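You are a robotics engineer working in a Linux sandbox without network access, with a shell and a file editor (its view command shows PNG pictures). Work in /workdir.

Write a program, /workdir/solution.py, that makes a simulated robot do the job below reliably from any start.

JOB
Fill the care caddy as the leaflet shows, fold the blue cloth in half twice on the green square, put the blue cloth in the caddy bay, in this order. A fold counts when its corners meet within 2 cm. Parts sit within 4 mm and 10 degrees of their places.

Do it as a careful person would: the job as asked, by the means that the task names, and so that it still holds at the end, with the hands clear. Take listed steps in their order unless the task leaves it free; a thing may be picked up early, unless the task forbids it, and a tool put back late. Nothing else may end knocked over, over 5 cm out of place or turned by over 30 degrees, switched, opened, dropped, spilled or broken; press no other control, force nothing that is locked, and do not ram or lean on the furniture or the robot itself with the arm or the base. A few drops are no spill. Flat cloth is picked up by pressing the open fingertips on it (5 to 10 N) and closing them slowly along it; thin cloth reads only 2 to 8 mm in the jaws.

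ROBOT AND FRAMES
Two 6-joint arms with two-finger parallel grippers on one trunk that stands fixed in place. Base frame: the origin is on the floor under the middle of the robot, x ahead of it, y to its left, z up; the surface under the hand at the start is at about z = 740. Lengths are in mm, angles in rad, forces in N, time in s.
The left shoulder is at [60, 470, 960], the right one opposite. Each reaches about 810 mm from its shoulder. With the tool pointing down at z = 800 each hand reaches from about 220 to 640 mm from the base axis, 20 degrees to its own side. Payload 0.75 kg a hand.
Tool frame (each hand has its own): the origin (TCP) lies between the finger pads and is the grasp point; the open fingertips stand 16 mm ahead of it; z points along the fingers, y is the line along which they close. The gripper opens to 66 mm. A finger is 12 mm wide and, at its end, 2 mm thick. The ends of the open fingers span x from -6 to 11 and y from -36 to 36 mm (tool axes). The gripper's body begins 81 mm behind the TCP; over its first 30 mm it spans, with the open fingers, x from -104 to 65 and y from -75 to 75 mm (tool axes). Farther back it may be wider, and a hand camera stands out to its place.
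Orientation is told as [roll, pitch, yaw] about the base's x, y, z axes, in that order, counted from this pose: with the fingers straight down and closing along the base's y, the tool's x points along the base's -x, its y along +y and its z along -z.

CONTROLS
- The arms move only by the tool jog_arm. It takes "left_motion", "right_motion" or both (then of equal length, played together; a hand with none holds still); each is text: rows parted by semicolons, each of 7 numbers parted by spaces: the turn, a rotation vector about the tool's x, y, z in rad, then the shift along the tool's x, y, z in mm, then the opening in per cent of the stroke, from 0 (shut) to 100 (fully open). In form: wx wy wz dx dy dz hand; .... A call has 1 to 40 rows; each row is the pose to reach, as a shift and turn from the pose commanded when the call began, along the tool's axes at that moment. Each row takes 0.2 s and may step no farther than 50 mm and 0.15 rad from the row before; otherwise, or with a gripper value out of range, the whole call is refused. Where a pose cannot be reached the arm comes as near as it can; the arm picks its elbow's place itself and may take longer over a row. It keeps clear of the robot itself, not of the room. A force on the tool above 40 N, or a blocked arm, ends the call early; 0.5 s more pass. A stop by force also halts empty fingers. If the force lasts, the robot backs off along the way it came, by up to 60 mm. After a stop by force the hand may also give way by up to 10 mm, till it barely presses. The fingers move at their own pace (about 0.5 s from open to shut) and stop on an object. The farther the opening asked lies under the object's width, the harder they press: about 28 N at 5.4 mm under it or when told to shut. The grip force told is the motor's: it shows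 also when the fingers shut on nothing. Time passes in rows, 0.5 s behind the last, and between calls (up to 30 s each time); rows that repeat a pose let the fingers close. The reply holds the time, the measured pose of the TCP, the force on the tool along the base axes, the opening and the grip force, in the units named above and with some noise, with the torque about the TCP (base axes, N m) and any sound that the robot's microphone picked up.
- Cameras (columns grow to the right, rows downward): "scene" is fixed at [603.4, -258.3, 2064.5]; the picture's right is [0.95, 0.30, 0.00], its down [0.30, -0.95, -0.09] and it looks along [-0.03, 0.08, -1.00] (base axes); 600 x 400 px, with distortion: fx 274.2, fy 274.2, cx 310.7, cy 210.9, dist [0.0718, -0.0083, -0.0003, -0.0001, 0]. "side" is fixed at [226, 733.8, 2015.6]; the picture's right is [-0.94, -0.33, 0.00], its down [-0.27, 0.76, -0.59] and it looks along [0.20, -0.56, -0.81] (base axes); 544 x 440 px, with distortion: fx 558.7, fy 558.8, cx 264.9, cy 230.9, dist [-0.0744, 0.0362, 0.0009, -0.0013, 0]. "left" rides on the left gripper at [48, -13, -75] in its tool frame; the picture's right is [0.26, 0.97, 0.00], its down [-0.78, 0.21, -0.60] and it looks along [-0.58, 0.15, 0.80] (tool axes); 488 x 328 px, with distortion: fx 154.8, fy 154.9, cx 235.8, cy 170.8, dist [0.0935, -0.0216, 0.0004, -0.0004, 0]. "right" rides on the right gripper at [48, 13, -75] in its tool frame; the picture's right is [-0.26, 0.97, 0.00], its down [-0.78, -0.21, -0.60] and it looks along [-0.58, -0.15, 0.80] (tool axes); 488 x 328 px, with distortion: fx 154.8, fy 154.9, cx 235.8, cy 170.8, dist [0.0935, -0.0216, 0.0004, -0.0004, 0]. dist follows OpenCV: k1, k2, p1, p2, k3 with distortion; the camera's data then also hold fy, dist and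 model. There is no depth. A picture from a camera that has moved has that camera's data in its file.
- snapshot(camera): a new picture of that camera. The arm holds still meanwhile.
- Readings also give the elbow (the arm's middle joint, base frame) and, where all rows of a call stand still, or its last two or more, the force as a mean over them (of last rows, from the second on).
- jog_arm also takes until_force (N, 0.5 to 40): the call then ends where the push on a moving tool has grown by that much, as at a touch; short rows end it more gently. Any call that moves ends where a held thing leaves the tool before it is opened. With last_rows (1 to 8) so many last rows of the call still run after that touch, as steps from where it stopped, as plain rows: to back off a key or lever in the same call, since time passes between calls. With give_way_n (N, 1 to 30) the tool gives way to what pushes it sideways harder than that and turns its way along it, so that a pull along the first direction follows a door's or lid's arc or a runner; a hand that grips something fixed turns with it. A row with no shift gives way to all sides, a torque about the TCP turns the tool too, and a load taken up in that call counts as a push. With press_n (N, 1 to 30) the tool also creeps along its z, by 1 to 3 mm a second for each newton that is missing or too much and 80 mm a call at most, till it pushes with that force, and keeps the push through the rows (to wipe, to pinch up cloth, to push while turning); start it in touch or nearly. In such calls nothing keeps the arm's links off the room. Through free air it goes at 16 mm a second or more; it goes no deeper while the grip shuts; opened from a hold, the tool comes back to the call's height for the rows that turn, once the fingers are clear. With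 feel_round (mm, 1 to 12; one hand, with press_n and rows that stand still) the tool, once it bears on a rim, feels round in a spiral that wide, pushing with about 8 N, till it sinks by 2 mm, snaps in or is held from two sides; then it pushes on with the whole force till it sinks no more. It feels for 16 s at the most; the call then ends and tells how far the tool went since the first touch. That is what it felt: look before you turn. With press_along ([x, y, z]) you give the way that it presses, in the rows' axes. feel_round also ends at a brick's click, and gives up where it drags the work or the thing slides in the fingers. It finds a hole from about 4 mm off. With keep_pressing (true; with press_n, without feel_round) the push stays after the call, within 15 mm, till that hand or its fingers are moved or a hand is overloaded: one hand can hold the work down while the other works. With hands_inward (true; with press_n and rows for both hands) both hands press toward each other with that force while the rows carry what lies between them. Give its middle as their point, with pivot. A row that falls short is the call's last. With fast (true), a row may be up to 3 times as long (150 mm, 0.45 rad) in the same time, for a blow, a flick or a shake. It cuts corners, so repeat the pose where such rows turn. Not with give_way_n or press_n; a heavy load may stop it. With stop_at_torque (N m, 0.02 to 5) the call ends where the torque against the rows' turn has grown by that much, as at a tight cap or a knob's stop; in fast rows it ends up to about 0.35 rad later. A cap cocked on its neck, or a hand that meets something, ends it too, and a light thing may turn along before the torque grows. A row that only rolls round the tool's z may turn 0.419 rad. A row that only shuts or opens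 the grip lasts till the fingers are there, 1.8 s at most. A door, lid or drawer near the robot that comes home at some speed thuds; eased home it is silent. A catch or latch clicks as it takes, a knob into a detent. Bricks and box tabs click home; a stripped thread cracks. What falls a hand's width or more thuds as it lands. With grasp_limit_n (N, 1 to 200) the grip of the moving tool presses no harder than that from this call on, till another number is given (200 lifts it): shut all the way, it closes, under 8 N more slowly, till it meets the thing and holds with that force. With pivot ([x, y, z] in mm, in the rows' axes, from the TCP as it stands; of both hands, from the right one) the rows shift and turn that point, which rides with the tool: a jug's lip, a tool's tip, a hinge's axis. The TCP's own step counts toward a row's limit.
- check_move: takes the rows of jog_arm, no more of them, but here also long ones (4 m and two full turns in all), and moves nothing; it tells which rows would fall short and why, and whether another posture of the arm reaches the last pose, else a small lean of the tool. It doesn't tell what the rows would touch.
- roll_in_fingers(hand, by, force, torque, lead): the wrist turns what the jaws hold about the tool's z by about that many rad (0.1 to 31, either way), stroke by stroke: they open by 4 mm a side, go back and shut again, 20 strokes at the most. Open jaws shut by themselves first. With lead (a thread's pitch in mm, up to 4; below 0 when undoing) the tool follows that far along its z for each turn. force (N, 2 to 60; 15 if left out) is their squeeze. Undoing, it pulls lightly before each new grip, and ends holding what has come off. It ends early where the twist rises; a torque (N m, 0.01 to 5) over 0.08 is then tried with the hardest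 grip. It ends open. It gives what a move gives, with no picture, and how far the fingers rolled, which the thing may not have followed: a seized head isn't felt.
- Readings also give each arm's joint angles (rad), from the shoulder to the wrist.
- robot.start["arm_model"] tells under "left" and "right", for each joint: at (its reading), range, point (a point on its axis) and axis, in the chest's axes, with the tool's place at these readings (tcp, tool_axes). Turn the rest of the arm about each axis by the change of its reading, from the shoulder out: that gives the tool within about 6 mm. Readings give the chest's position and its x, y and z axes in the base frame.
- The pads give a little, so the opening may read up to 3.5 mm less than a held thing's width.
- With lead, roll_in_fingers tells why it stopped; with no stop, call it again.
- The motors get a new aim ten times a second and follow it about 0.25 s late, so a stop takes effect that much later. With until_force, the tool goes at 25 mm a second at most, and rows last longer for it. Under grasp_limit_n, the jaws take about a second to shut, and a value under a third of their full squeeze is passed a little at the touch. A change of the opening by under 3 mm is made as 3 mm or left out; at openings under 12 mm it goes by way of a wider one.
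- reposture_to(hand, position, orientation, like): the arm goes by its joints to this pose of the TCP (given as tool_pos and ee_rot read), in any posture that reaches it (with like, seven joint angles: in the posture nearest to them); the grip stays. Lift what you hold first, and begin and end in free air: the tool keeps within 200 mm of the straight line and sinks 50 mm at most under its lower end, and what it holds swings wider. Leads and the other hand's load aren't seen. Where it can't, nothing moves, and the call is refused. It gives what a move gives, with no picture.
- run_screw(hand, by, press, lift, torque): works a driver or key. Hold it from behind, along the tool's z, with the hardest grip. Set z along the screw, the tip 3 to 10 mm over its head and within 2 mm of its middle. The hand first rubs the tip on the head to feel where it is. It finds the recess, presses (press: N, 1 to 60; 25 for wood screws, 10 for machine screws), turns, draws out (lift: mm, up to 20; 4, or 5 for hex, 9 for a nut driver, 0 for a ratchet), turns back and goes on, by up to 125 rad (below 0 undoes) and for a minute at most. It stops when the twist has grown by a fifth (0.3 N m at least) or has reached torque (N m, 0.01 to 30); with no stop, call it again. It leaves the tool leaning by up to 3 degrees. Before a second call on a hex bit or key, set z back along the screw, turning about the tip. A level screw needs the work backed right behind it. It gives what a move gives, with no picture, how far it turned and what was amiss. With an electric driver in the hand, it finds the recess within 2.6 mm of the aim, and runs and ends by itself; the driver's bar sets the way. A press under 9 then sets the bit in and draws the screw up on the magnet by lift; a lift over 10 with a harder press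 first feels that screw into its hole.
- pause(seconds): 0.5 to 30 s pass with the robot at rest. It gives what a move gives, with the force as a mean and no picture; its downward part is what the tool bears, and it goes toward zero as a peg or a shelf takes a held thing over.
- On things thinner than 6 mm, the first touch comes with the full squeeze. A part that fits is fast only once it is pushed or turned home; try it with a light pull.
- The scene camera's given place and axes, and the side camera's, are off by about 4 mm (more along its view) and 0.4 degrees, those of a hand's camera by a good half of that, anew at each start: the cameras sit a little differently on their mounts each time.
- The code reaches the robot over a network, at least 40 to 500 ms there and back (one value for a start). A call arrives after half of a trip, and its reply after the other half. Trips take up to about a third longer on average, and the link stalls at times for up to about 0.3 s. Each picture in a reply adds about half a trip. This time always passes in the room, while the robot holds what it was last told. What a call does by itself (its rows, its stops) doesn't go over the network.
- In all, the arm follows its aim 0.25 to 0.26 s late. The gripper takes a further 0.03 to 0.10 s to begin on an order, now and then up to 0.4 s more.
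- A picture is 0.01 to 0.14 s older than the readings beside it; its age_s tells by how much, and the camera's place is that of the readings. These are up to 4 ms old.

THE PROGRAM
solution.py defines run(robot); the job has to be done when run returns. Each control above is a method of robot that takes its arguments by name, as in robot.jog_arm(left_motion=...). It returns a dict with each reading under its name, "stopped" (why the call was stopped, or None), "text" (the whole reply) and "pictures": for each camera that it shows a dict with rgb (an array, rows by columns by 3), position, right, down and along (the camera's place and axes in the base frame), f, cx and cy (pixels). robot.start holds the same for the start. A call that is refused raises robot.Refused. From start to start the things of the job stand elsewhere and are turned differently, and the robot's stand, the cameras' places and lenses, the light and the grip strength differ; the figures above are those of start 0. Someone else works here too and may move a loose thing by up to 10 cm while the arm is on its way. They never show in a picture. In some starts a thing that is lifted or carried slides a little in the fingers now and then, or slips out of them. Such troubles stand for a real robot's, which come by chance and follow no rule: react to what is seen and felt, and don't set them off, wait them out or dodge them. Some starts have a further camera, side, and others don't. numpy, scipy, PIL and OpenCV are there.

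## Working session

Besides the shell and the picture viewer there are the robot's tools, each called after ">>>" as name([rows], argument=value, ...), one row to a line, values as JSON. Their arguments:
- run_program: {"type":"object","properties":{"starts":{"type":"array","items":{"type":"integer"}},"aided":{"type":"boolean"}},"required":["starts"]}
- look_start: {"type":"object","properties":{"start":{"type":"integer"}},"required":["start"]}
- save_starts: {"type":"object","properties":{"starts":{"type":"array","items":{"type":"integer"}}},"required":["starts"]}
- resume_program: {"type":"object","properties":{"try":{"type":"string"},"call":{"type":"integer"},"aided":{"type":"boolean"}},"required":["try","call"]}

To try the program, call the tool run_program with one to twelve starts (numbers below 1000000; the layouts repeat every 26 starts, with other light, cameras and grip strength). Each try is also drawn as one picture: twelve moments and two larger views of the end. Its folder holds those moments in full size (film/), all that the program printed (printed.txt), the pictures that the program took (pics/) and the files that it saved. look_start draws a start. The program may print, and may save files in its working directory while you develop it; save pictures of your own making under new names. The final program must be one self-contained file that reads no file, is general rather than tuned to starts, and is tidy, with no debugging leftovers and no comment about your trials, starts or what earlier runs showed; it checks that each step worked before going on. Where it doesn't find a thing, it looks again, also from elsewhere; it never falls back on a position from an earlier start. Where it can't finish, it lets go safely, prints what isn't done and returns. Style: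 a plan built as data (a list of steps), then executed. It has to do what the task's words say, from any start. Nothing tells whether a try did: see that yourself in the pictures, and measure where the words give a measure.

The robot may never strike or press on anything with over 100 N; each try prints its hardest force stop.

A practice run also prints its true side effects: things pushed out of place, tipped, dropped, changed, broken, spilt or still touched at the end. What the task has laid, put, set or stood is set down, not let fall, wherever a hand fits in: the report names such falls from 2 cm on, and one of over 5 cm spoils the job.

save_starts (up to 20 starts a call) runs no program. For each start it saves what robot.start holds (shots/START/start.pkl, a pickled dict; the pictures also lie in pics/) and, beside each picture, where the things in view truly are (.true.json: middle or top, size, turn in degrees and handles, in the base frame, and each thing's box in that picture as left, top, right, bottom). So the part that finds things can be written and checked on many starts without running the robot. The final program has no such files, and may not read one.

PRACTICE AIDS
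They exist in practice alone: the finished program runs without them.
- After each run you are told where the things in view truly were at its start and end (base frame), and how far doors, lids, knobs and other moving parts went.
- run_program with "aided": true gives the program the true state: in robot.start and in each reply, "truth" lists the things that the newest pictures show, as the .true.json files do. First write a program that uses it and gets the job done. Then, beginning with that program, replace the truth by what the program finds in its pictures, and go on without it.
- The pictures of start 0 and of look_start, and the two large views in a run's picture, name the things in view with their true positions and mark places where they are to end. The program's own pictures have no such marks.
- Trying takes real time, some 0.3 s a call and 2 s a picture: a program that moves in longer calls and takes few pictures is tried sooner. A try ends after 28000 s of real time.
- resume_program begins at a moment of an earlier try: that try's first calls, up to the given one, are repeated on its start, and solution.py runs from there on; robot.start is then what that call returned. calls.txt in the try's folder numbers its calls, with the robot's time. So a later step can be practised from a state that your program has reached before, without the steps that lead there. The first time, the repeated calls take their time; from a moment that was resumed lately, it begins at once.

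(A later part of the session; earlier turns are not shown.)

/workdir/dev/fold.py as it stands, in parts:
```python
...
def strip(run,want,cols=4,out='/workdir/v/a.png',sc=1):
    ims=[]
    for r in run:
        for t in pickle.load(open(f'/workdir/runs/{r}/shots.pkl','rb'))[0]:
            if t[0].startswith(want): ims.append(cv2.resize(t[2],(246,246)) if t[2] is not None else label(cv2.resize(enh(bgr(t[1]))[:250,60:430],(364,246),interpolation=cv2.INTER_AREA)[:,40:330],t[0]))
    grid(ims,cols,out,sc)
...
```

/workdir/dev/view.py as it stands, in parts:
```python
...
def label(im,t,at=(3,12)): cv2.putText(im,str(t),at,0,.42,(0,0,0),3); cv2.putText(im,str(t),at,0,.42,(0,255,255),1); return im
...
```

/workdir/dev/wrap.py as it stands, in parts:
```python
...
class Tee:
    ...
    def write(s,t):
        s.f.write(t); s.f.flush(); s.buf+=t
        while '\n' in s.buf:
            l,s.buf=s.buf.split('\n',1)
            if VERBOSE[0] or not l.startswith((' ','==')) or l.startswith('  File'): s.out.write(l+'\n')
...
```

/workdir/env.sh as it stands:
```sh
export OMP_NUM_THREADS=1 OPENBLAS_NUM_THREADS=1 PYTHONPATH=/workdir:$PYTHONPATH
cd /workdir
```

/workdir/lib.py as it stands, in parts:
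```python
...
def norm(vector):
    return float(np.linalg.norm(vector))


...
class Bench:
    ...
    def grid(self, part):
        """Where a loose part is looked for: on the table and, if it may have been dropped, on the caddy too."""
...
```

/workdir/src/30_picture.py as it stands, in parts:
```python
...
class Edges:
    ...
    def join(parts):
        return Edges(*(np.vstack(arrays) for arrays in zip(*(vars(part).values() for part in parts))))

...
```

>>> run_program(starts=[2006,2008,2009,2012,2013,2015,2017,2018,2019,2021,2022,2023], aided=false)

```text
start 2006: the program ran to its end; ended at 714 s after 441 calls; force stops 0; side effects: none; picture: runs/128_start2006/film.png
truly, at the start (base frame, mm): grease tub middle [367.0, 28.0, 764.0], turned -104.0 degrees; oil bottle middle [392.0, -140.0, 786.0], turned 179.0 degrees; red nozzle brush middle [344.0, -177.0, 793.0], turned -105.0 degrees; yellow nozzle brush middle [366.0, -239.0, 750.0], turned -28.0 degrees; purple nozzle brush middle [425.0, -86.0, 793.0], turned -86.0 degrees; grease tub lid middle [307.0, 176.0, 746.0], turned 113.0 degrees; oil bottle cap middle [300.0, -16.0, 749.0], turned 131.0 degrees; blue cloth middle [523.0, -220.0, 741.0], its own corners [[343.0, -123.0, 741.0], [422.0, -391.0, 741.0], [694.0, -316.0, 741.0], [613.0, -47.0, 743.0]], 100% lying open; green square top [577.0, -565.0, 740.0], turned 90.0 degrees; caddy bay top [512.0, 50.0, 744.0], turned 90.0 degrees; care caddy middle [512.0, 105.0, 750.0], turned -90.0 degrees
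truly, at the end (base frame, mm): grease tub middle [559.0, 222.0, 768.0], turned -128.0 degrees; oil bottle middle [470.0, 222.0, 789.0], turned 82.0 degrees; red nozzle brush middle [574.0, 166.0, 797.0], turned -8.0 degrees; yellow nozzle brush middle [514.0, 165.0, 797.0], turned -173.0 degrees; purple nozzle brush middle [455.0, 167.0, 797.0], turned -4.0 degrees; grease tub lid middle [559.0, 222.0, 791.0], turned 124.0 degrees; oil bottle cap middle [470.0, 222.0, 827.0], turned -133.0 degrees; blue cloth middle [504.0, 40.0, 750.0], its own corners [[460.0, -28.0, 751.0], [444.0, -25.0, 745.0], [449.0, -25.0, 747.0], [449.0, -21.0, 761.0]], 28% lying open; green square top [577.0, -565.0, 740.0], turned 90.0 degrees; caddy bay top [513.0, 49.0, 744.0], turned 90.0 degrees; care caddy middle [514.0, 104.0, 750.0], turned -90.0 degrees
truly, parts that move: white spares box right front ear turns from 90 (shut) to 0 (open) degrees: -0 at the start, -0 to -0 on the way, -0 at the end
the yellow lies the other way round
All steps are done.

start 2008: the program ran to its end; ended at 876 s after 477 calls; force stops 0; side effects: none; picture: runs/128_start2008/film.png
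truly, at the start (base frame, mm): grease tub middle [408.0, 188.0, 764.0], turned 80.0 degrees; oil bottle middle [362.0, -4.0, 785.0], turned -60.0 degrees; red nozzle brush middle [419.0, -105.0, 793.0], turned -71.0 degrees; yellow nozzle brush middle [472.0, -296.0, 794.0], turned -117.0 degrees; purple nozzle brush middle [435.0, -13.0, 793.0], turned -76.0 degrees; grease tub lid middle [394.0, 106.0, 746.0], turned 2.0 degrees; oil bottle cap middle [393.0, -175.0, 749.0], turned 119.0 degrees; blue cloth middle [567.0, -298.0, 741.0], its own corners [[461.0, -121.0, 741.0], [394.0, -394.0, 741.0], [667.0, -466.0, 741.0], [733.0, -193.0, 743.0]], 100% lying open; green square top [627.0, -615.0, 740.0], turned 90.0 degrees; caddy bay top [562.0, 0.0, 744.0], turned 90.0 degrees; care caddy middle [562.0, 55.0, 750.0], turned -90.0 degrees
truly, at the end (base frame, mm): grease tub middle [608.0, 173.0, 768.0], turned 92.0 degrees; oil bottle middle [519.0, 172.0, 789.0], turned -61.0 degrees; red nozzle brush middle [623.0, 116.0, 797.0], turned -60.0 degrees; yellow nozzle brush middle [563.0, 116.0, 797.0], turned 26.0 degrees; purple nozzle brush middle [503.0, 116.0, 797.0], turned -40.0 degrees; grease tub lid middle [608.0, 173.0, 791.0], turned 26.0 degrees; oil bottle cap middle [519.0, 172.0, 827.0], turned -176.0 degrees; blue cloth middle [567.0, 2.0, 750.0], its own corners [[511.0, -60.0, 750.0], [504.0, -57.0, 745.0], [506.0, -60.0, 746.0], [503.0, -54.0, 760.0]], 28% lying open; green square top [627.0, -615.0, 740.0], turned 90.0 degrees; caddy bay top [563.0, 0.0, 744.0], turned 90.0 degrees
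truly, parts that move: white spares box right front ear turns from 90 (shut) to 0 (open) degrees: -0 at the start, -0 to -0 on the way, -0 at the end
All steps are done.

start 2009: the program ran to its end; ended at 836 s after 484 calls; force stops 0; side effects: none; picture: runs/128_start2009/film.png
truly, at the start (base frame, mm): grease tub middle [356.0, 228.0, 764.0], turned 39.0 degrees; oil bottle middle [407.0, 60.0, 785.0], turned 23.0 degrees; red nozzle brush middle [392.0, -102.0, 793.0], turned -92.0 degrees; yellow nozzle brush middle [427.0, -226.0, 793.0], turned -94.0 degrees; purple nozzle brush middle [388.0, -36.0, 793.0], turned -79.0 degrees; grease tub lid middle [385.0, 130.0, 746.0], turned -162.0 degrees; oil bottle cap middle [409.0, -152.0, 749.0], turned 113.0 degrees; blue cloth middle [618.0, -195.0, 741.0], its own corners [[468.0, -53.0, 741.0], [476.0, -334.0, 741.0], [759.0, -332.0, 741.0], [752.0, -51.0, 743.0]], 100% lying open; green square top [627.0, -565.0, 740.0], turned 90.0 degrees; caddy bay top [562.0, 50.0, 744.0], turned 90.0 degrees; care caddy middle [562.0, 105.0, 750.0], turned -90.0 degrees
truly, at the end (base frame, mm): grease tub middle [609.0, 222.0, 768.0], turned -127.0 degrees; oil bottle middle [519.0, 222.0, 789.0], turned 46.0 degrees; red nozzle brush middle [624.0, 166.0, 797.0], turned -92.0 degrees; yellow nozzle brush middle [564.0, 166.0, 797.0], turned 14.0 degrees; purple nozzle brush middle [503.0, 166.0, 797.0], turned -31.0 degrees; grease tub lid middle [609.0, 222.0, 791.0], turned -138.0 degrees; oil bottle cap middle [519.0, 222.0, 827.0], turned 106.0 degrees; blue cloth middle [563.0, 40.0, 749.0], its own corners [[504.0, -19.0, 751.0], [512.0, -20.0, 745.0], [496.0, -28.0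, 745.0], [491.0, -18.0, 758.0]], 30% lying open; green square top [627.0, -565.0, 740.0], turned 90.0 degrees; caddy bay top [563.0, 50.0, 744.0], turned 90.0 degrees; seal tin middle [522.0, 667.0, 750.0], turned -78.0 degrees; fuse carton middle [612.0, 663.0, 750.0], turned -96.0 degrees; white spares box right front ear middle [530.0, 770.0, 741.0], turned to -0.0 degrees (shut 90.0, open 0.0)
truly, parts that move: white spares box right front ear turns from 90 (shut) to 0 (open) degrees: -0 at the start, -0 to -0 on the way, -0 at the end
looking again, since the tub is not where it was
All steps are done.

start 2012: the program ran to its end; ended at 853 s after 479 calls; force stops 0; side effects: none; picture: runs/128_start2012/film.png
truly, at the start (base frame, mm): grease tub middle [362.0, 130.0, 764.0], turned -94.0 degrees; oil bottle middle [348.0, -52.0, 785.0], turned -64.0 degrees; red nozzle brush middle [386.0, -117.0, 793.0], turned -94.0 degrees; yellow nozzle brush middle [408.0, -353.0, 794.0], turned -81.0 degrees; purple nozzle brush middle [385.0, -251.0, 795.0], turned -106.0 degrees; grease tub lid middle [342.0, 35.0, 746.0], turned -141.0 degrees; oil bottle cap middle [329.0, -261.0, 749.0], turned -69.0 degrees; blue cloth middle [495.0, -314.0, 741.0], its own corners [[327.0, -195.0, 741.0], [376.0, -472.0, 741.0], [655.0, -427.0, 741.0], [606.0, -152.0, 743.0]], 100% lying open; green square top [577.0, -665.0, 740.0], turned 90.0 degrees; caddy bay top [512.0, -50.0, 744.0], turned 90.0 degrees; care caddy middle [512.0, 5.0, 750.0], turned -90.0 degrees
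truly, at the end (base frame, mm): grease tub middle [559.0, 121.0, 768.0], turned -118.0 degrees; oil bottle middle [470.0, 121.0, 789.0], turned -41.0 degrees; red nozzle brush middle [575.0, 64.0, 797.0], turned -107.0 degrees; yellow nozzle brush middle [515.0, 65.0, 797.0], turned -32.0 degrees; purple nozzle brush middle [454.0, 65.0, 797.0], turned -106.0 degrees; grease tub lid middle [559.0, 121.0, 791.0], turned -16.0 degrees; oil bottle cap middle [470.0, 121.0, 827.0], turned 61.0 degrees; blue cloth middle [509.0, -50.0, 749.0], its own corners [[447.0, -108.0, 757.0], [457.0, -110.0, 745.0], [442.0, -116.0, 745.0], [442.0, -108.0, 761.0]], 30% lying open; green square top [577.0, -665.0, 740.0], turned 90.0 degrees; caddy bay top [513.0, -52.0, 744.0], turned 90.0 degrees; seal tin middle [472.0, 567.0, 750.0], turned -78.0 degrees; fuse carton middle [562.0, 563.0, 750.0], turned -96.0 degrees; white spares box right front ear middle [480.0, 670.0, 741.0], turned to -0.0 degrees (shut 90.0, open 0.0); white spares box right side middle [572.0, 670.0, 741.0], turned to -0.0 degrees (shut 90.0, open 0.0); filter cartridge middle [652.0, 568.0, 750.0], turned -90.0 degrees; white spares box inner wall middle [423.0, 778.0, 741.0], turned to -0.0 degrees (shut 90.0, open 0.0)
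truly, parts that move: white spares box right front ear turns from 90 (shut) to 0 (open) degrees: -0 at the start, -0 to -0 on the way, -0 at the end; white spares box right side turns from 90 (shut) to 0 (open) degrees: -0 at the start, -0 to -0 on the way, -0 at the end; white spares box inner wall turns from 90 (shut) to 0 (open) degrees: -0 at the start, -0 to -0 on the way, -0 at the end
looking again, since the lid is not where it was
the cap lies the other way round
All steps are done.

start 2013: the program ran to its end; ended at 1238 s after 728 calls; force stops 0; side effects: none; picture: runs/128_start2013/film.png
truly, at the start (base frame, mm): grease tub middle [301.0, 230.0, 764.0], turned 153.0 degrees; oil bottle middle [306.0, 70.0, 785.0], turned 179.0 degrees; red nozzle brush middle [299.0, -140.0, 793.0], turned -115.0 degrees; yellow nozzle brush middle [387.0, -105.0, 793.0], turned -91.0 degrees; purple nozzle brush middle [330.0, 19.0, 793.0], turned -101.0 degrees; grease tub lid middle [352.0, 128.0, 746.0], turned 87.0 degrees; oil bottle cap middle [419.0, -185.0, 749.0], turned 88.0 degrees; blue cloth middle [542.0, -142.0, 745.0], its own corners [[389.0, -11.0, 752.0], [406.0, -281.0, 741.0], [689.0, -271.0, 741.0], [661.0, 8.0, 743.0]], 100% lying open; green square top [577.0, -565.0, 740.0], turned 90.0 degrees; caddy bay top [512.0, 50.0, 744.0], turned 90.0 degrees; care caddy middle [512.0, 105.0, 750.0], turned -90.0 degrees
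truly, at the end (base frame, mm): grease tub middle [561.0, 220.0, 768.0], turned 165.0 degrees; oil bottle middle [471.0, 220.0, 789.0], turned -158.0 degrees; red nozzle brush middle [576.0, 164.0, 797.0], turned -104.0 degrees; yellow nozzle brush middle [516.0, 164.0, 797.0], turned -151.0 degrees; purple nozzle brush middle [455.0, 166.0, 797.0], turned -126.0 degrees; grease tub lid middle [561.0, 220.0, 791.0], turned -165.0 degrees; oil bottle cap middle [471.0, 220.0, 827.0], turned 169.0 degrees; blue cloth middle [497.0, 44.0, 750.0], its own corners [[424.0, -21.0, 745.0], [456.0, -34.0, 745.0], [457.0, -35.0, 746.0], [450.0, -27.0, 766.0]], 29% lying open; green square top [577.0, -565.0, 740.0], turned 90.0 degrees; caddy bay top [514.0, 48.0, 744.0], turned 90.0 degrees; care caddy middle [515.0, 103.0, 750.0], turned -90.0 degrees
truly, parts that move: white spares box right front ear turns from 90 (shut) to 0 (open) degrees: -0 at the start, -0 to -0 on the way, -0 at the end
looking again, since there is no way to take hold of the tub
the cap lies the other way round
stopping, since the cloth does not lie within the bay
Not done: put the cloth in the bay

start 2015: the program ran to its end; ended at 796 s after 519 calls; force stops 0; side effects: none; picture: runs/128_start2015/film.png
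truly, at the start (base frame, mm): grease tub middle [315.0, 212.0, 764.0], turned -161.0 degrees; oil bottle middle [301.0, 35.0, 785.0], turned 87.0 degrees; red nozzle brush middle [331.0, -121.0, 793.0], turned -121.0 degrees; yellow nozzle brush middle [335.0, -197.0, 793.0], turned -91.0 degrees; purple nozzle brush middle [381.0, -122.0, 793.0], turned -105.0 degrees; grease tub lid middle [337.0, 100.0, 746.0], turned -36.0 degrees; oil bottle cap middle [377.0, -175.0, 749.0], turned 80.0 degrees; blue cloth middle [534.0, -192.0, 742.0], its own corners [[431.0, -31.0, 781.0], [358.0, -285.0, 741.0], [630.0, -362.0, 741.0], [702.0, -91.0, 743.0]], 100% lying open; green square top [577.0, -565.0, 740.0], turned 90.0 degrees; caddy bay top [512.0, 50.0, 744.0], turned 90.0 degrees; care caddy middle [512.0, 105.0, 750.0], turned -90.0 degrees
truly, at the end (base frame, mm): grease tub middle [563.0, 217.0, 768.0], turned -141.0 degrees; oil bottle middle [474.0, 218.0, 789.0], turned 110.0 degrees; red nozzle brush middle [579.0, 161.0, 797.0], turned -118.0 degrees; yellow nozzle brush middle [519.0, 161.0, 797.0], turned -45.0 degrees; purple nozzle brush middle [458.0, 162.0, 797.0], turned 121.0 degrees; grease tub lid middle [563.0, 217.0, 791.0], turned 36.0 degrees; oil bottle cap middle [474.0, 218.0, 827.0], turned -34.0 degrees; blue cloth middle [510.0, 40.0, 749.0], its own corners [[457.0, -20.0, 751.0], [443.0, -21.0, 745.0], [444.0, -30.0, 746.0], [453.0, -19.0, 762.0]], 29% lying open; green square top [577.0, -565.0, 740.0], turned 90.0 degrees; caddy bay top [517.0, 45.0, 744.0], turned 89.0 degrees; seal tin middle [472.0, 668.0, 750.0], turned -78.0 degrees; fuse carton middle [562.0, 663.0, 750.0], turned -96.0 degrees; white spares box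 right front ear middle [479.0, 771.0, 741.0], turned to -0.0 degrees (shut 90.0, open 0.0); filter cartridge middle [652.0, 668.0, 750.0], turned -90.0 degrees
truly, parts that move: white spares box right front ear turns from 90 (shut) to 0 (open) degrees: -0 at the start, -0 to -0 on the way, -0 at the end
the cap lies the other way round
All steps are done.

start 2017: the program ran to its end; ended at 806 s after 410 calls; force stops 0; side effects: none; picture: runs/128_start2017/film.png
truly, at the start (base frame, mm): grease tub middle [308.0, 221.0, 764.0], turned 107.0 degrees; oil bottle middle [321.0, 30.0, 785.0], turned 19.0 degrees; red nozzle brush middle [379.0, -96.0, 793.0], turned -67.0 degrees; yellow nozzle brush middle [351.0, -141.0, 793.0], turned -96.0 degrees; purple nozzle brush middle [431.0, -86.0, 795.0], turned -76.0 degrees; grease tub lid middle [320.0, 109.0, 746.0], turned 71.0 degrees; oil bottle cap middle [337.0, -55.0, 749.0], turned 133.0 degrees; blue cloth middle [512.0, -206.0, 741.0], its own corners [[392.0, -39.0, 741.0], [347.0, -315.0, 741.0], [625.0, -367.0, 741.0], [669.0, -89.0, 743.0]], 100% lying open; green square top [577.0, -565.0, 740.0], turned 90.0 degrees; caddy bay top [512.0, 50.0, 744.0], turned 90.0 degrees; care caddy middle [512.0, 105.0, 750.0], turned -90.0 degrees
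truly, at the end (base frame, mm): grease tub middle [560.0, 220.0, 768.0], turned 131.0 degrees; oil bottle middle [471.0, 221.0, 789.0], turned 42.0 degrees; red nozzle brush middle [575.0, 165.0, 797.0], turned -79.0 degrees; yellow nozzle brush middle [516.0, 165.0, 797.0], turned -24.0 degrees; purple nozzle brush middle [455.0, 165.0, 797.0], turned -5.0 degrees; grease tub lid middle [560.0, 220.0, 791.0], turned 95.0 degrees; oil bottle cap middle [471.0, 221.0, 827.0], turned 94.0 degrees; blue cloth middle [505.0, 37.0, 749.0], its own corners [[438.0, -22.0, 752.0], [442.0, -33.0, 745.0], [449.0, -33.0, 747.0], [454.0, -27.0, 758.0]], 28% lying open; green square top [577.0, -565.0, 740.0], turned 90.0 degrees; caddy bay top [514.0, 48.0, 744.0], turned 90.0 degrees; care caddy middle [514.0, 103.0, 750.0], turned -90.0 degrees
truly, parts that move: white spares box right front ear turns from 90 (shut) to 0 (open) degrees: -0 at the start, -0 to -0 on the way, -0 at the end
looking again, since the cap is not where it was
All steps are done.

start 2018: the program ran to its end; ended at 775 s after 487 calls; force stops 0; side effects: none; picture: runs/128_start2018/film.png
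truly, at the start (base frame, mm): grease tub middle [308.0, 170.0, 764.0], turned -95.0 degrees; oil bottle middle [326.0, 60.0, 785.0], turned 105.0 degrees; red nozzle brush middle [300.0, -132.0, 750.0], turned -97.0 degrees; yellow nozzle brush middle [315.0, -161.0, 793.0], turned -89.0 degrees; purple nozzle brush middle [373.0, -90.0, 795.0], turned -91.0 degrees; grease tub lid middle [373.0, 167.0, 746.0], turned -103.0 degrees; oil bottle cap middle [386.0, -11.0, 749.0], turned -147.0 degrees; blue cloth middle [500.0, -215.0, 741.0], its own corners [[366.0, -60.0, 741.0], [344.0, -338.0, 741.0], [626.0, -365.0, 741.0], [646.0, -85.0, 743.0]], 100% lying open; green square top [577.0, -565.0, 740.0], turned 90.0 degrees; caddy bay top [512.0, 50.0, 744.0], turned 90.0 degrees; care caddy middle [512.0, 105.0, 750.0], turned -90.0 degrees
truly, at the end (base frame, mm): grease tub middle [564.0, 219.0, 768.0], turned -95.0 degrees; oil bottle middle [473.0, 218.0, 789.0], turned 117.0 degrees; red nozzle brush middle [579.0, 164.0, 797.0], turned 87.0 degrees; yellow nozzle brush middle [519.0, 163.0, 797.0], turned -160.0 degrees; purple nozzle brush middle [459.0, 163.0, 797.0], turned -43.0 degrees; grease tub lid middle [564.0, 219.0, 791.0], turned -126.0 degrees; oil bottle cap middle [473.0, 218.0, 827.0], turned 62.0 degrees; blue cloth middle [507.0, 41.0, 749.0], its own corners [[440.0, -28.0, 748.0], [432.0, -16.0, 745.0], [452.0, -21.0, 745.0], [447.0, -33.0, 748.0]], 27% lying open; green square top [577.0, -565.0, 740.0], turned 90.0 degrees; caddy bay top [518.0, 47.0, 744.0], turned 90.0 degrees
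truly, parts that move: white spares box right front ear turns from 90 (shut) to 0 (open) degrees: -0 at the start, -0 to -0 on the way, -0 at the end
the cap lies the other way round
All steps are done.

start 2019: the program ran to its end; ended at 829 s after 485 calls; force stops 0; side effects: none; picture: runs/128_start2019/film.png
truly, at the start (base frame, mm): grease tub middle [304.0, 247.0, 764.0], turned -153.0 degrees; oil bottle middle [340.0, 52.0, 785.0], turned 85.0 degrees; red nozzle brush middle [304.0, -119.0, 793.0], turned -68.0 degrees; yellow nozzle brush middle [351.0, -175.0, 793.0], turned -68.0 degrees; purple nozzle brush middle [365.0, -14.0, 793.0], turned -91.0 degrees; grease tub lid middle [341.0, 133.0, 746.0], turned -138.0 degrees; oil bottle cap middle [418.0, -79.0, 749.0], turned 69.0 degrees; blue cloth middle [518.0, -222.0, 741.0], its own corners [[335.0, -132.0, 741.0], [422.0, -394.0, 741.0], [692.0, -311.0, 741.0], [601.0, -47.0, 743.0]], 100% lying open; green square top [577.0, -565.0, 740.0], turned 90.0 degrees; caddy bay top [512.0, 50.0, 744.0], turned 90.0 degrees; care caddy middle [512.0, 105.0, 750.0], turned -90.0 degrees
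truly, at the end (base frame, mm): grease tub middle [561.0, 219.0, 768.0], turned -140.0 degrees; oil bottle middle [471.0, 220.0, 789.0], turned 109.0 degrees; red nozzle brush middle [576.0, 164.0, 797.0], turned -55.0 degrees; yellow nozzle brush middle [515.0, 164.0, 797.0], turned -8.0 degrees; purple nozzle brush middle [456.0, 164.0, 797.0], turned -127.0 degrees; grease tub lid middle [561.0, 219.0, 791.0], turned -102.0 degrees; oil bottle cap middle [471.0, 220.0, 827.0], turned 50.0 degrees; blue cloth middle [510.0, 46.0, 749.0], its own corners [[433.0, -19.0, 753.0], [459.0, -12.0, 745.0], [460.0, -10.0, 747.0], [444.0, -26.0, 756.0]], 30% lying open; green square top [577.0, -565.0, 740.0], turned 90.0 degrees; caddy bay top [515.0, 48.0, 744.0], turned 90.0 degrees; seal tin middle [472.0, 667.0, 750.0], turned -78.0 degrees; fuse carton middle [562.0, 663.0, 750.0], turned -96.0 degrees; white spares box right front ear middle [480.0, 770.0, 741.0], turned to -0.0 degrees (shut 90.0, open 0.0); filter cartridge middle [652.0, 668.0, 750.0], turned -90.0 degrees; care caddy middle [515.0, 103.0, 750.0], turned -90.0 degrees
truly, parts that move: white spares box right front ear turns from 90 (shut) to 0 (open) degrees: -0 at the start, -0 to -0 on the way, -0 at the end
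All steps are done.

start 2021: the program ran to its end; ended at 936 s after 562 calls; force stops 0; side effects: none; picture: runs/128_start2021/film.png
truly, at the start (base frame, mm): grease tub middle [412.0, 183.0, 764.0], turned -90.0 degrees; oil bottle middle [428.0, -117.0, 785.0], turned -178.0 degrees; red nozzle brush middle [384.0, -166.0, 793.0], turned -93.0 degrees; yellow nozzle brush middle [333.0, -296.0, 793.0], turned -54.0 degrees; purple nozzle brush middle [458.0, -160.0, 793.0], turned -97.0 degrees; grease tub lid middle [377.0, -13.0, 746.0], turned -131.0 degrees; oil bottle cap middle [388.0, -297.0, 749.0], turned -44.0 degrees; blue cloth middle [571.0, -283.0, 741.0], its own corners [[485.0, -97.0, 741.0], [387.0, -355.0, 741.0], [649.0, -462.0, 741.0], [748.0, -199.0, 743.0]], 100% lying open; green square top [627.0, -615.0, 740.0], turned 90.0 degrees; caddy bay top [562.0, 0.0, 744.0], turned 90.0 degrees; care caddy middle [562.0, 55.0, 750.0], turned -90.0 degrees
truly, at the end (base frame, mm): grease tub middle [614.0, 169.0, 768.0], turned -101.0 degrees; oil bottle middle [523.0, 168.0, 789.0], turned 159.0 degrees; red nozzle brush middle [629.0, 113.0, 797.0], turned -32.0 degrees; yellow nozzle brush middle [568.0, 113.0, 797.0], turned 19.0 degrees; purple nozzle brush middle [508.0, 113.0, 797.0], turned -96.0 degrees; grease tub lid middle [614.0, 169.0, 791.0], turned -95.0 degrees; oil bottle cap middle [523.0, 168.0, 827.0], turned -31.0 degrees; blue cloth middle [559.0, -3.0, 751.0], its own corners [[594.0, 55.0, 748.0], [500.0, -86.0, 745.0], [495.0, -82.0, 747.0], [509.0, -69.0, 762.0]], 31% lying open; green square top [627.0, -615.0, 740.0], turned 90.0 degrees; caddy bay top [567.0, -4.0, 744.0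], turned 90.0 degrees; seal tin middle [522.0, 617.0, 750.0], turned -78.0 degrees; fuse carton middle [612.0, 613.0, 750.0], turned -96.0 degrees
truly, parts that move: white spares box right front ear turns from 90 (shut) to 0 (open) degrees: -0 at the start, -0 to -0 on the way, -0 at the end; white spares box right side turns from 90 (shut) to 0 (open) degrees: -0 at the start, -0 to -0 on the way, -0 at the end
going on, although the folded cloth is not square
stopping, since the cloth does not lie within the bay
Not done: fold the cloth in half again; put the cloth in the bay

start 2022: the program ran to its end; ended at 618 s after 382 calls; force stops 0; side effects: none; picture: runs/128_start2022/film.png
truly, at the start (base frame, mm): grease tub middle [313.0, 228.0, 764.0], turned -77.0 degrees; oil bottle middle [331.0, -190.0, 786.0], turned -21.0 degrees; red nozzle brush middle [359.0, -27.0, 793.0], turned -119.0 degrees; yellow nozzle brush middle [277.0, -168.0, 793.0], turned -77.0 degrees; purple nozzle brush middle [403.0, -114.0, 794.0], turned -65.0 degrees; grease tub lid middle [310.0, 83.0, 746.0], turned 176.0 degrees; oil bottle cap middle [341.0, 146.0, 749.0], turned 107.0 degrees; blue cloth middle [468.0, -206.0, 741.0], its own corners [[331.0, -54.0, 741.0], [316.0, -331.0, 741.0], [597.0, -352.0, 741.0], [611.0, -73.0, 743.0]], 100% lying open; green square top [577.0, -565.0, 740.0], turned 90.0 degrees; caddy bay top [512.0, 50.0, 744.0], turned 90.0 degrees; care caddy middle [512.0, 105.0, 750.0], turned -90.0 degrees
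truly, at the end (base frame, mm): grease tub middle [558.0, 222.0, 768.0], turned -66.0 degrees; oil bottle middle [469.0, 222.0, 789.0], turned -75.0 degrees; red nozzle brush middle [572.0, 166.0, 797.0], turned -106.0 degrees; yellow nozzle brush middle [514.0, 166.0, 797.0], turned 43.0 degrees; purple nozzle brush middle [454.0, 166.0, 797.0], turned 18.0 degrees; grease tub lid middle [558.0, 222.0, 791.0], turned -112.0 degrees; oil bottle cap middle [469.0, 222.0, 827.0], turned -139.0 degrees; blue cloth middle [498.0, 39.0, 749.0], its own corners [[429.0, -18.0, 757.0], [438.0, -29.0, 745.0], [439.0, -24.0, 747.0], [435.0, -21.0, 758.0]], 27% lying open; green square top [577.0, -565.0, 740.0], turned 90.0 degrees; caddy bay top [513.0, 50.0, 744.0], turned 90.0 degrees; seal tin middle [472.0, 667.0, 750.0], turned -78.0 degrees; fuse carton middle [562.0, 663.0, 750.0], turned -96.0 degrees; white spares box right front ear middle [480.0, 770.0, 741.0], turned to -0.0 degrees (shut 90.0, open 0.0); filter cartridge middle [652.0, 668.0, 750.0], turned -90.0 degrees; care caddy middle [513.0, 105.0, 750.0], turned -90.0 degrees
truly, parts that move: white spares box right front ear turns from 90 (shut) to 0 (open) degrees: -0 at the start, -0 to -0 on the way, -0 at the end
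All steps are done.

start 2023: the program ran to its end; ended at 728 s after 421 calls; force stops 0; side effects: none; picture: runs/128_start2023/film.png
truly, at the start (base frame, mm): grease tub middle [366.0, 170.0, 764.0], turned -88.0 degrees; oil bottle middle [353.0, 29.0, 785.0], turned 171.0 degrees; red nozzle brush middle [350.0, -202.0, 793.0], turned -76.0 degrees; yellow nozzle brush middle [278.0, -132.0, 793.0], turned -95.0 degrees; purple nozzle brush middle [436.0, -83.0, 795.0], turned -60.0 degrees; grease tub lid middle [305.0, 96.0, 746.0], turned 98.0 degrees; oil bottle cap middle [321.0, -127.0, 749.0], turned 70.0 degrees; blue cloth middle [544.0, -233.0, 741.0], its own corners [[416.0, -73.0, 741.0], [386.0, -353.0, 741.0], [668.0, -385.0, 741.0], [691.0, -106.0, 743.0]], 100% lying open; green square top [577.0, -565.0, 740.0], turned 90.0 degrees; caddy bay top [512.0, 50.0, 744.0], turned 90.0 degrees; care caddy middle [512.0, 105.0, 750.0], turned -90.0 degrees
truly, at the end (base frame, mm): grease tub middle [557.0, 221.0, 768.0], turned -111.0 degrees; oil bottle middle [468.0, 221.0, 789.0], turned -165.0 degrees; red nozzle brush middle [574.0, 166.0, 797.0], turned -3.0 degrees; yellow nozzle brush middle [513.0, 166.0, 797.0], turned 13.0 degrees; purple nozzle brush middle [454.0, 166.0, 797.0], turned 22.0 degrees; grease tub lid middle [557.0, 221.0, 791.0], turned 134.0 degrees; oil bottle cap middle [468.0, 221.0, 827.0], turned 50.0 degrees; blue cloth middle [511.0, 46.0, 749.0], its own corners [[469.0, -28.0, 752.0], [454.0, -6.0, 745.0], [452.0, -28.0, 745.0], [435.0, -13.0, 760.0]], 30% lying open; green square top [577.0, -565.0, 740.0], turned 90.0 degrees; caddy bay top [513.0, 50.0, 744.0], turned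 90.0 degrees; seal tin middle [472.0, 668.0, 750.0], turned -78.0 degrees; fuse carton middle [562.0, 663.0, 750.0], turned -96.0 degrees; care caddy middle [513.0, 105.0, 750.0], turned -90.0 degrees; filter cartridge middle [652.0, 668.0, 750.0], turned -90.0 degrees
truly, parts that move: white spares box right front ear turns from 90 (shut) to 0 (open) degrees: -0 at the start, -0 to -0 on the way, -0 at the end
All steps are done.
```

```bash
cd /workdir && . env.sh && cat > dev/sp.py <<'EOF'
"""python dev/sp.py <<< 'start x y z x y z ...' : pair distances of the own corners (D, C, B, A); appends to dev/tally.txt"""
import sys,re,numpy as np,itertools
for l in sys.stdin:
    v=[float(x) for x in re.findall(r'-?\d+\.?\d*',l)]
    if len(v)<13: continue
    c=np.reshape(v[1:13],(4,3)); n='DCBA'
    d={n[i]+n[j]:(np.linalg.norm((c[i]-c[j])[:2]),np.linalg.norm(c[i]-c[j])) for i,j in itertools.combinations(range(4),2)}
    s='%d L%d max2 %.0f max3 %.0f | '%(v[0],v[0]%26,max(x[0] for x in d.values()),max(x[1] for x in d.values()))+' '.join('%s %.0f/%.0f'%(k,*d[k]) for k in ('DA','CB','DC','BA','DB','CA'))
    print(s); open('/workdir/dev/tally.txt','a').write(l.strip()+'\n')
EOF
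python dev/sp.py <<'EOF'
2006 460 -28 751 444 -25 745 449 -25 747 449 -21 761
2008 511 -60 750 504 -57 745 506 -60 746 503 -54 760
2009 504 -19 751 512 -20 745 496 -28 745 491 -18 758
2012 447 -108 757 457 -110 745 442 -116 745 442 -108 761
2013 424 -21 745 456 -34 745 457 -35 746 450 -27 766
2015 457 -20 751 443 -21 745 444 -30 746 453 -19 762
2017 438 -22 752 442 -33 745 449 -33 747 454 -27 758
2018 440 -28 748 432 -16 745 452 -21 745 447 -33 748
2019 433 -19 753 459 -12 745 460 -10 747 444 -26 756
2021 594 55 748 500 -86 745 495 -82 747 509 -69 762
2022 429 -18 757 438 -29 745 439 -24 747 435 -21 758
2023 469 -28 752 454 -6 745 452 -28 745 435 -13 760
EOF
ls runs/128_start2021/pics | tail -40 | tr '\n' ' '
```

```text
2006 L4 max2 16 max3 17 | DA 13/16 CB 5/5 DC 16/17 BA 4/15 DB 11/12 CA 6/17
2008 L6 max2 10 max3 16 | DA 10/14 CB 4/4 DC 8/9 BA 7/16 DB 5/6 CA 3/15
2009 L7 max2 21 max3 25 | DA 13/15 CB 18/18 DC 8/10 BA 11/17 DB 12/13 CA 21/25
2012 L10 max2 16 max3 22 | DA 5/6 CB 16/16 DC 10/16 BA 8/18 DB 9/15 CA 15/22
2013 L11 max2 36 max3 36 | DA 27/34 CB 1/2 DC 35/35 BA 11/23 DB 36/36 CA 9/23
2015 L13 max2 16 max3 21 | DA 4/12 CB 9/9 DC 14/15 BA 14/21 DB 16/17 CA 10/20
2017 L15 max2 17 max3 19 | DA 17/18 CB 7/7 DC 12/14 BA 8/13 DB 16/16 CA 13/19
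2018 L16 max2 23 max3 23 | DA 9/9 CB 21/21 DC 14/15 BA 13/13 DB 14/14 CA 23/23
2019 L17 max2 28 max3 29 | DA 13/13 CB 2/3 DC 27/28 BA 23/24 DB 28/29 CA 21/23
2021 L19 max2 169 max3 169 | DA 150/151 CB 6/7 DC 169/169 BA 19/24 DB 169/169 CA 19/26
2022 L20 max2 14 max3 19 | DA 7/7 CB 5/5 DC 14/19 BA 5/12 DB 12/15 CA 9/16
2023 L21 max2 37 max3 38 | DA 37/38 CB 22/22 DC 27/28 BA 23/27 DB 17/18 CA 20/25
489_right.json 489_right.png 494_right.json 494_right.png 497_right.json 497_right.png 501_right.json 501_right.png 510_right.json 510_right.png 512_right.json 512_right.png 514_right.json 514_right.png 520_right.json 520_right.png 534_right.json 534_right.png 536_right.json 536_right.png 547_right.json 547_right.png 549_right.json 549_right.png 558_right.json 558_right.png 560_right.json 560_right.png 572_right.json 572_right.png 574_right.json 574_right.png 584_right.json 584_right.png 586_right.json 586_right.png 597_right.json 597_right.png 599_right.json 599_right.png 
```

View /workdir/runs/128_start2021/film.png

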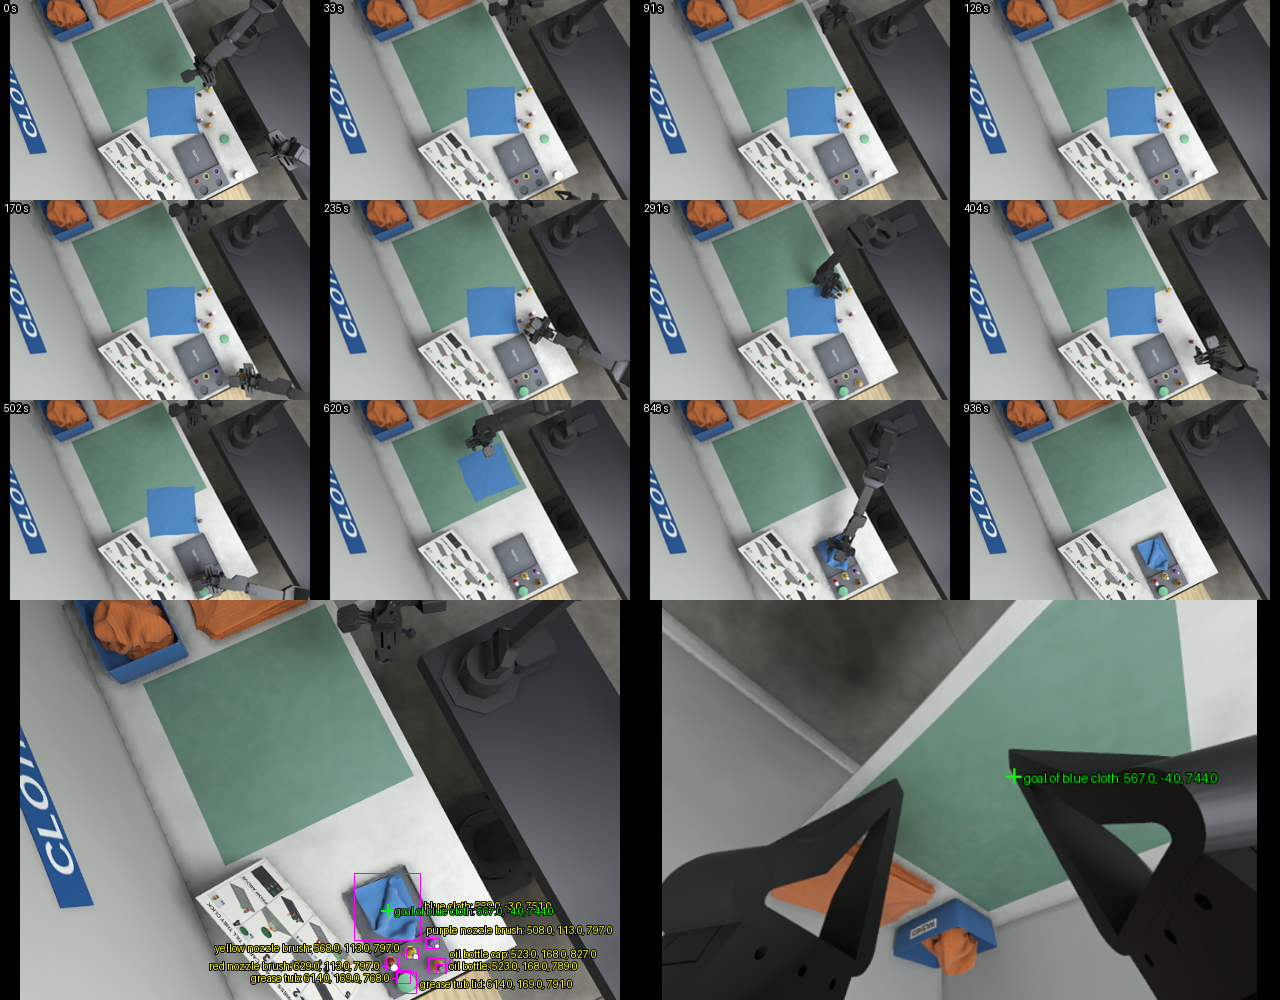

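```bash
cd /workdir && cat dev/view.py | head -30; for s in 2013 2019 2021 2023; do echo $s; ls runs/128_start$s/pics | grep png | tail -42 | sed 's/.png//' | tr '\n' ' '; echo; done; tail -5 runs/128_start2023/calls.txt | cut -c1-200
```

```text
from lib import *
def bgr(p,gain=200,gam=.8): return (p.rgb[...,::-1].clip(0,9)**gam*gain).clip(0,255).astype(np.uint8).copy()
def grid(ims,cols,out='/workdir/v/a.png',sc=1):
    ims=[cv2.resize(i,None,fx=sc,fy=sc,interpolation=cv2.INTER_AREA if sc<1 else cv2.INTER_CUBIC) for i in ims]
    H=max(i.shape[0] for i in ims);W=max(i.shape[1] for i in ims)
    ims=[cv2.copyMakeBorder(i,0,H-i.shape[0]+2,0,W-i.shape[1]+2,0) for i in ims]
    while len(ims)%cols: ims.append(ims[0]*0)
    cv2.imwrite(out,np.vstack([np.hstack(ims[i:i+cols]) for i in range(0,len(ims),cols)]))
def label(im,t,at=(3,12)): cv2.putText(im,str(t),at,0,.42,(0,0,0),3); cv2.putText(im,str(t),at,0,.42,(0,255,255),1); return im
def top(p,xr,yr,res=1.5,z=TABLE,gain=200):
    """view from above: x up, y to the left"""
    x,y=np.meshgrid(np.arange(xr[1],xr[0],-res),np.arange(yr[1],yr[0],-res),indexing='ij')
    uv=p.pixels(np.stack([x,y,x*0+z],-1)); im=p.sample(p.rgb,uv)*(0.3+0.7*p.shows(uv))[...,None]
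    return (im[...,::-1].clip(0,9)**.8*gain).clip(0,255).astype(np.uint8).copy()
def top_px(P,xr,yr,res=1.5): return (int(round((yr[1]-P[1])/res)),int(round((xr[1]-P[0])/res)))
def overlay(p,part,F,half=40,sc=3,edges=True):
    u,v=p.pixels(apply(F,UP*min(part.height,60)/2)).round(); im=cv2.resize(cv2.getRectSubPix(bgr(p),(2*half+1,2*half+1),(float(u),float(v))),None,fx=sc,fy=sc,interpolation=cv2.INTER_CUBIC)
    if edges:
        e=part.edges(apply(inverse(F),p.eye)).moved(F); h=p.find_edges(e,1.5); at=p.pixels(e.points); ok=h.found&(abs(np.sum((at-h.pixels)*h.across,1))<1)
        for q,o in zip((at-[u,v]+half+.5)*sc-.5,ok): cv2.circle(im,tuple(q.round().astype(int).tolist()),1,(255,0,0) if o else (0,0,255),-1)
    return im
def from_truth(cal,truth,p): return apply(cal.caddy@inverse(flat_pose(*truth['care caddy']['centre'][:2],0,DECK)),p)
2013
498_left 508_left 520_left 540_left 543_left 546_left 557_left 568_left 580_left 596_left 599_left 603_left 613_left 631_left 635_right 637_right 647_right 649_right 652_right 657_right 660_right 662_right 664_right 670_right 673_right 677_right 685_right 687_right 689_right 695_right 710_right 712_right 722_left 724_left 734_left 736_left 746_left 748_left 758_left 760_left 769_left 771_left 
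2019
303_right 306_right 314_right 324_right 329_left 332_left 340_left 353_left 357_left 359_left 366_left 383_left 387_right 389_right 399_right 401_right 412_right 414_right 417_right 423_right 426_right 428_right 430_right 435_right 438_right 442_right 451_right 453_right 455_right 461_right 464_right 469_right 477_right 479_right 481_right 486_right 502_right 504_right 515_left 517_left 527_left 529_left 
2021
373_right 382_right 390_right 395_left 398_left 405_left 415_left 430_left 434_right 436_right 446_right 448_right 451_right 456_right 459_right 461_right 463_right 469_right 472_right 476_right 485_right 487_right 489_right 494_right 497_right 501_right 510_right 512_right 514_right 520_right 534_right 536_right 547_right 549_right 558_right 560_right 572_right 574_right 584_right 586_right 597_right 599_right 
2023
189_right 200_right 206_left 208_left 218_left 239_left 244_right 246_right 254_right 264_right 270_left 273_left 281_left 298_left 303_left 306_left 316_left 331_left 334_left 337_left 346_left 364_left 369_right 371_right 381_right 383_right 386_right 391_right 394_right 397_right 399_right 405_right 408_right 412_right 422_right 424_right 426_right 432_right 447_right 449_right 460_left 462_left 
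417 720.8 s jog_arm
418 720.9 s snapshot
419 723.4 s jog_arm
420 726.9 s jog_arm
421 728.4 s jog_arm
```

```bash
cd /workdir && . env.sh && cat > dev/seq.py <<'EOF'
import sys,glob,cv2,numpy as np
from dev.view import grid,label
d=glob.glob('/workdir/runs/%s*'%sys.argv[1])[0]; a,b=int(sys.argv[2]),int(sys.argv[3])
fs=[f for f in sorted(glob.glob(d+'/pics/*.png')) if a<=int(f.split('/')[-1][:3])<=b]
ims=[]
for f in fs:
    im=cv2.imread(f).astype(np.float32); im=(im/np.percentile(im,97)).clip(0,1)**.8*255; ims.append(label(im.astype(np.uint8),f.split('/')[-1][:-4]))
grid(ims,int(sys.argv[4]) if len(sys.argv)>4 else 4,out=sys.argv[5] if len(sys.argv)>5 else '/workdir/v/a.png',sc=float(sys.argv[6]) if len(sys.argv)>6 else .8)
EOF
python -m dev.seq 128_start2021 451 536 4 v/a.png .8; python -m dev.seq 128_start2013 652 724 4 v/b.png .8
```

```text
(no output)
```

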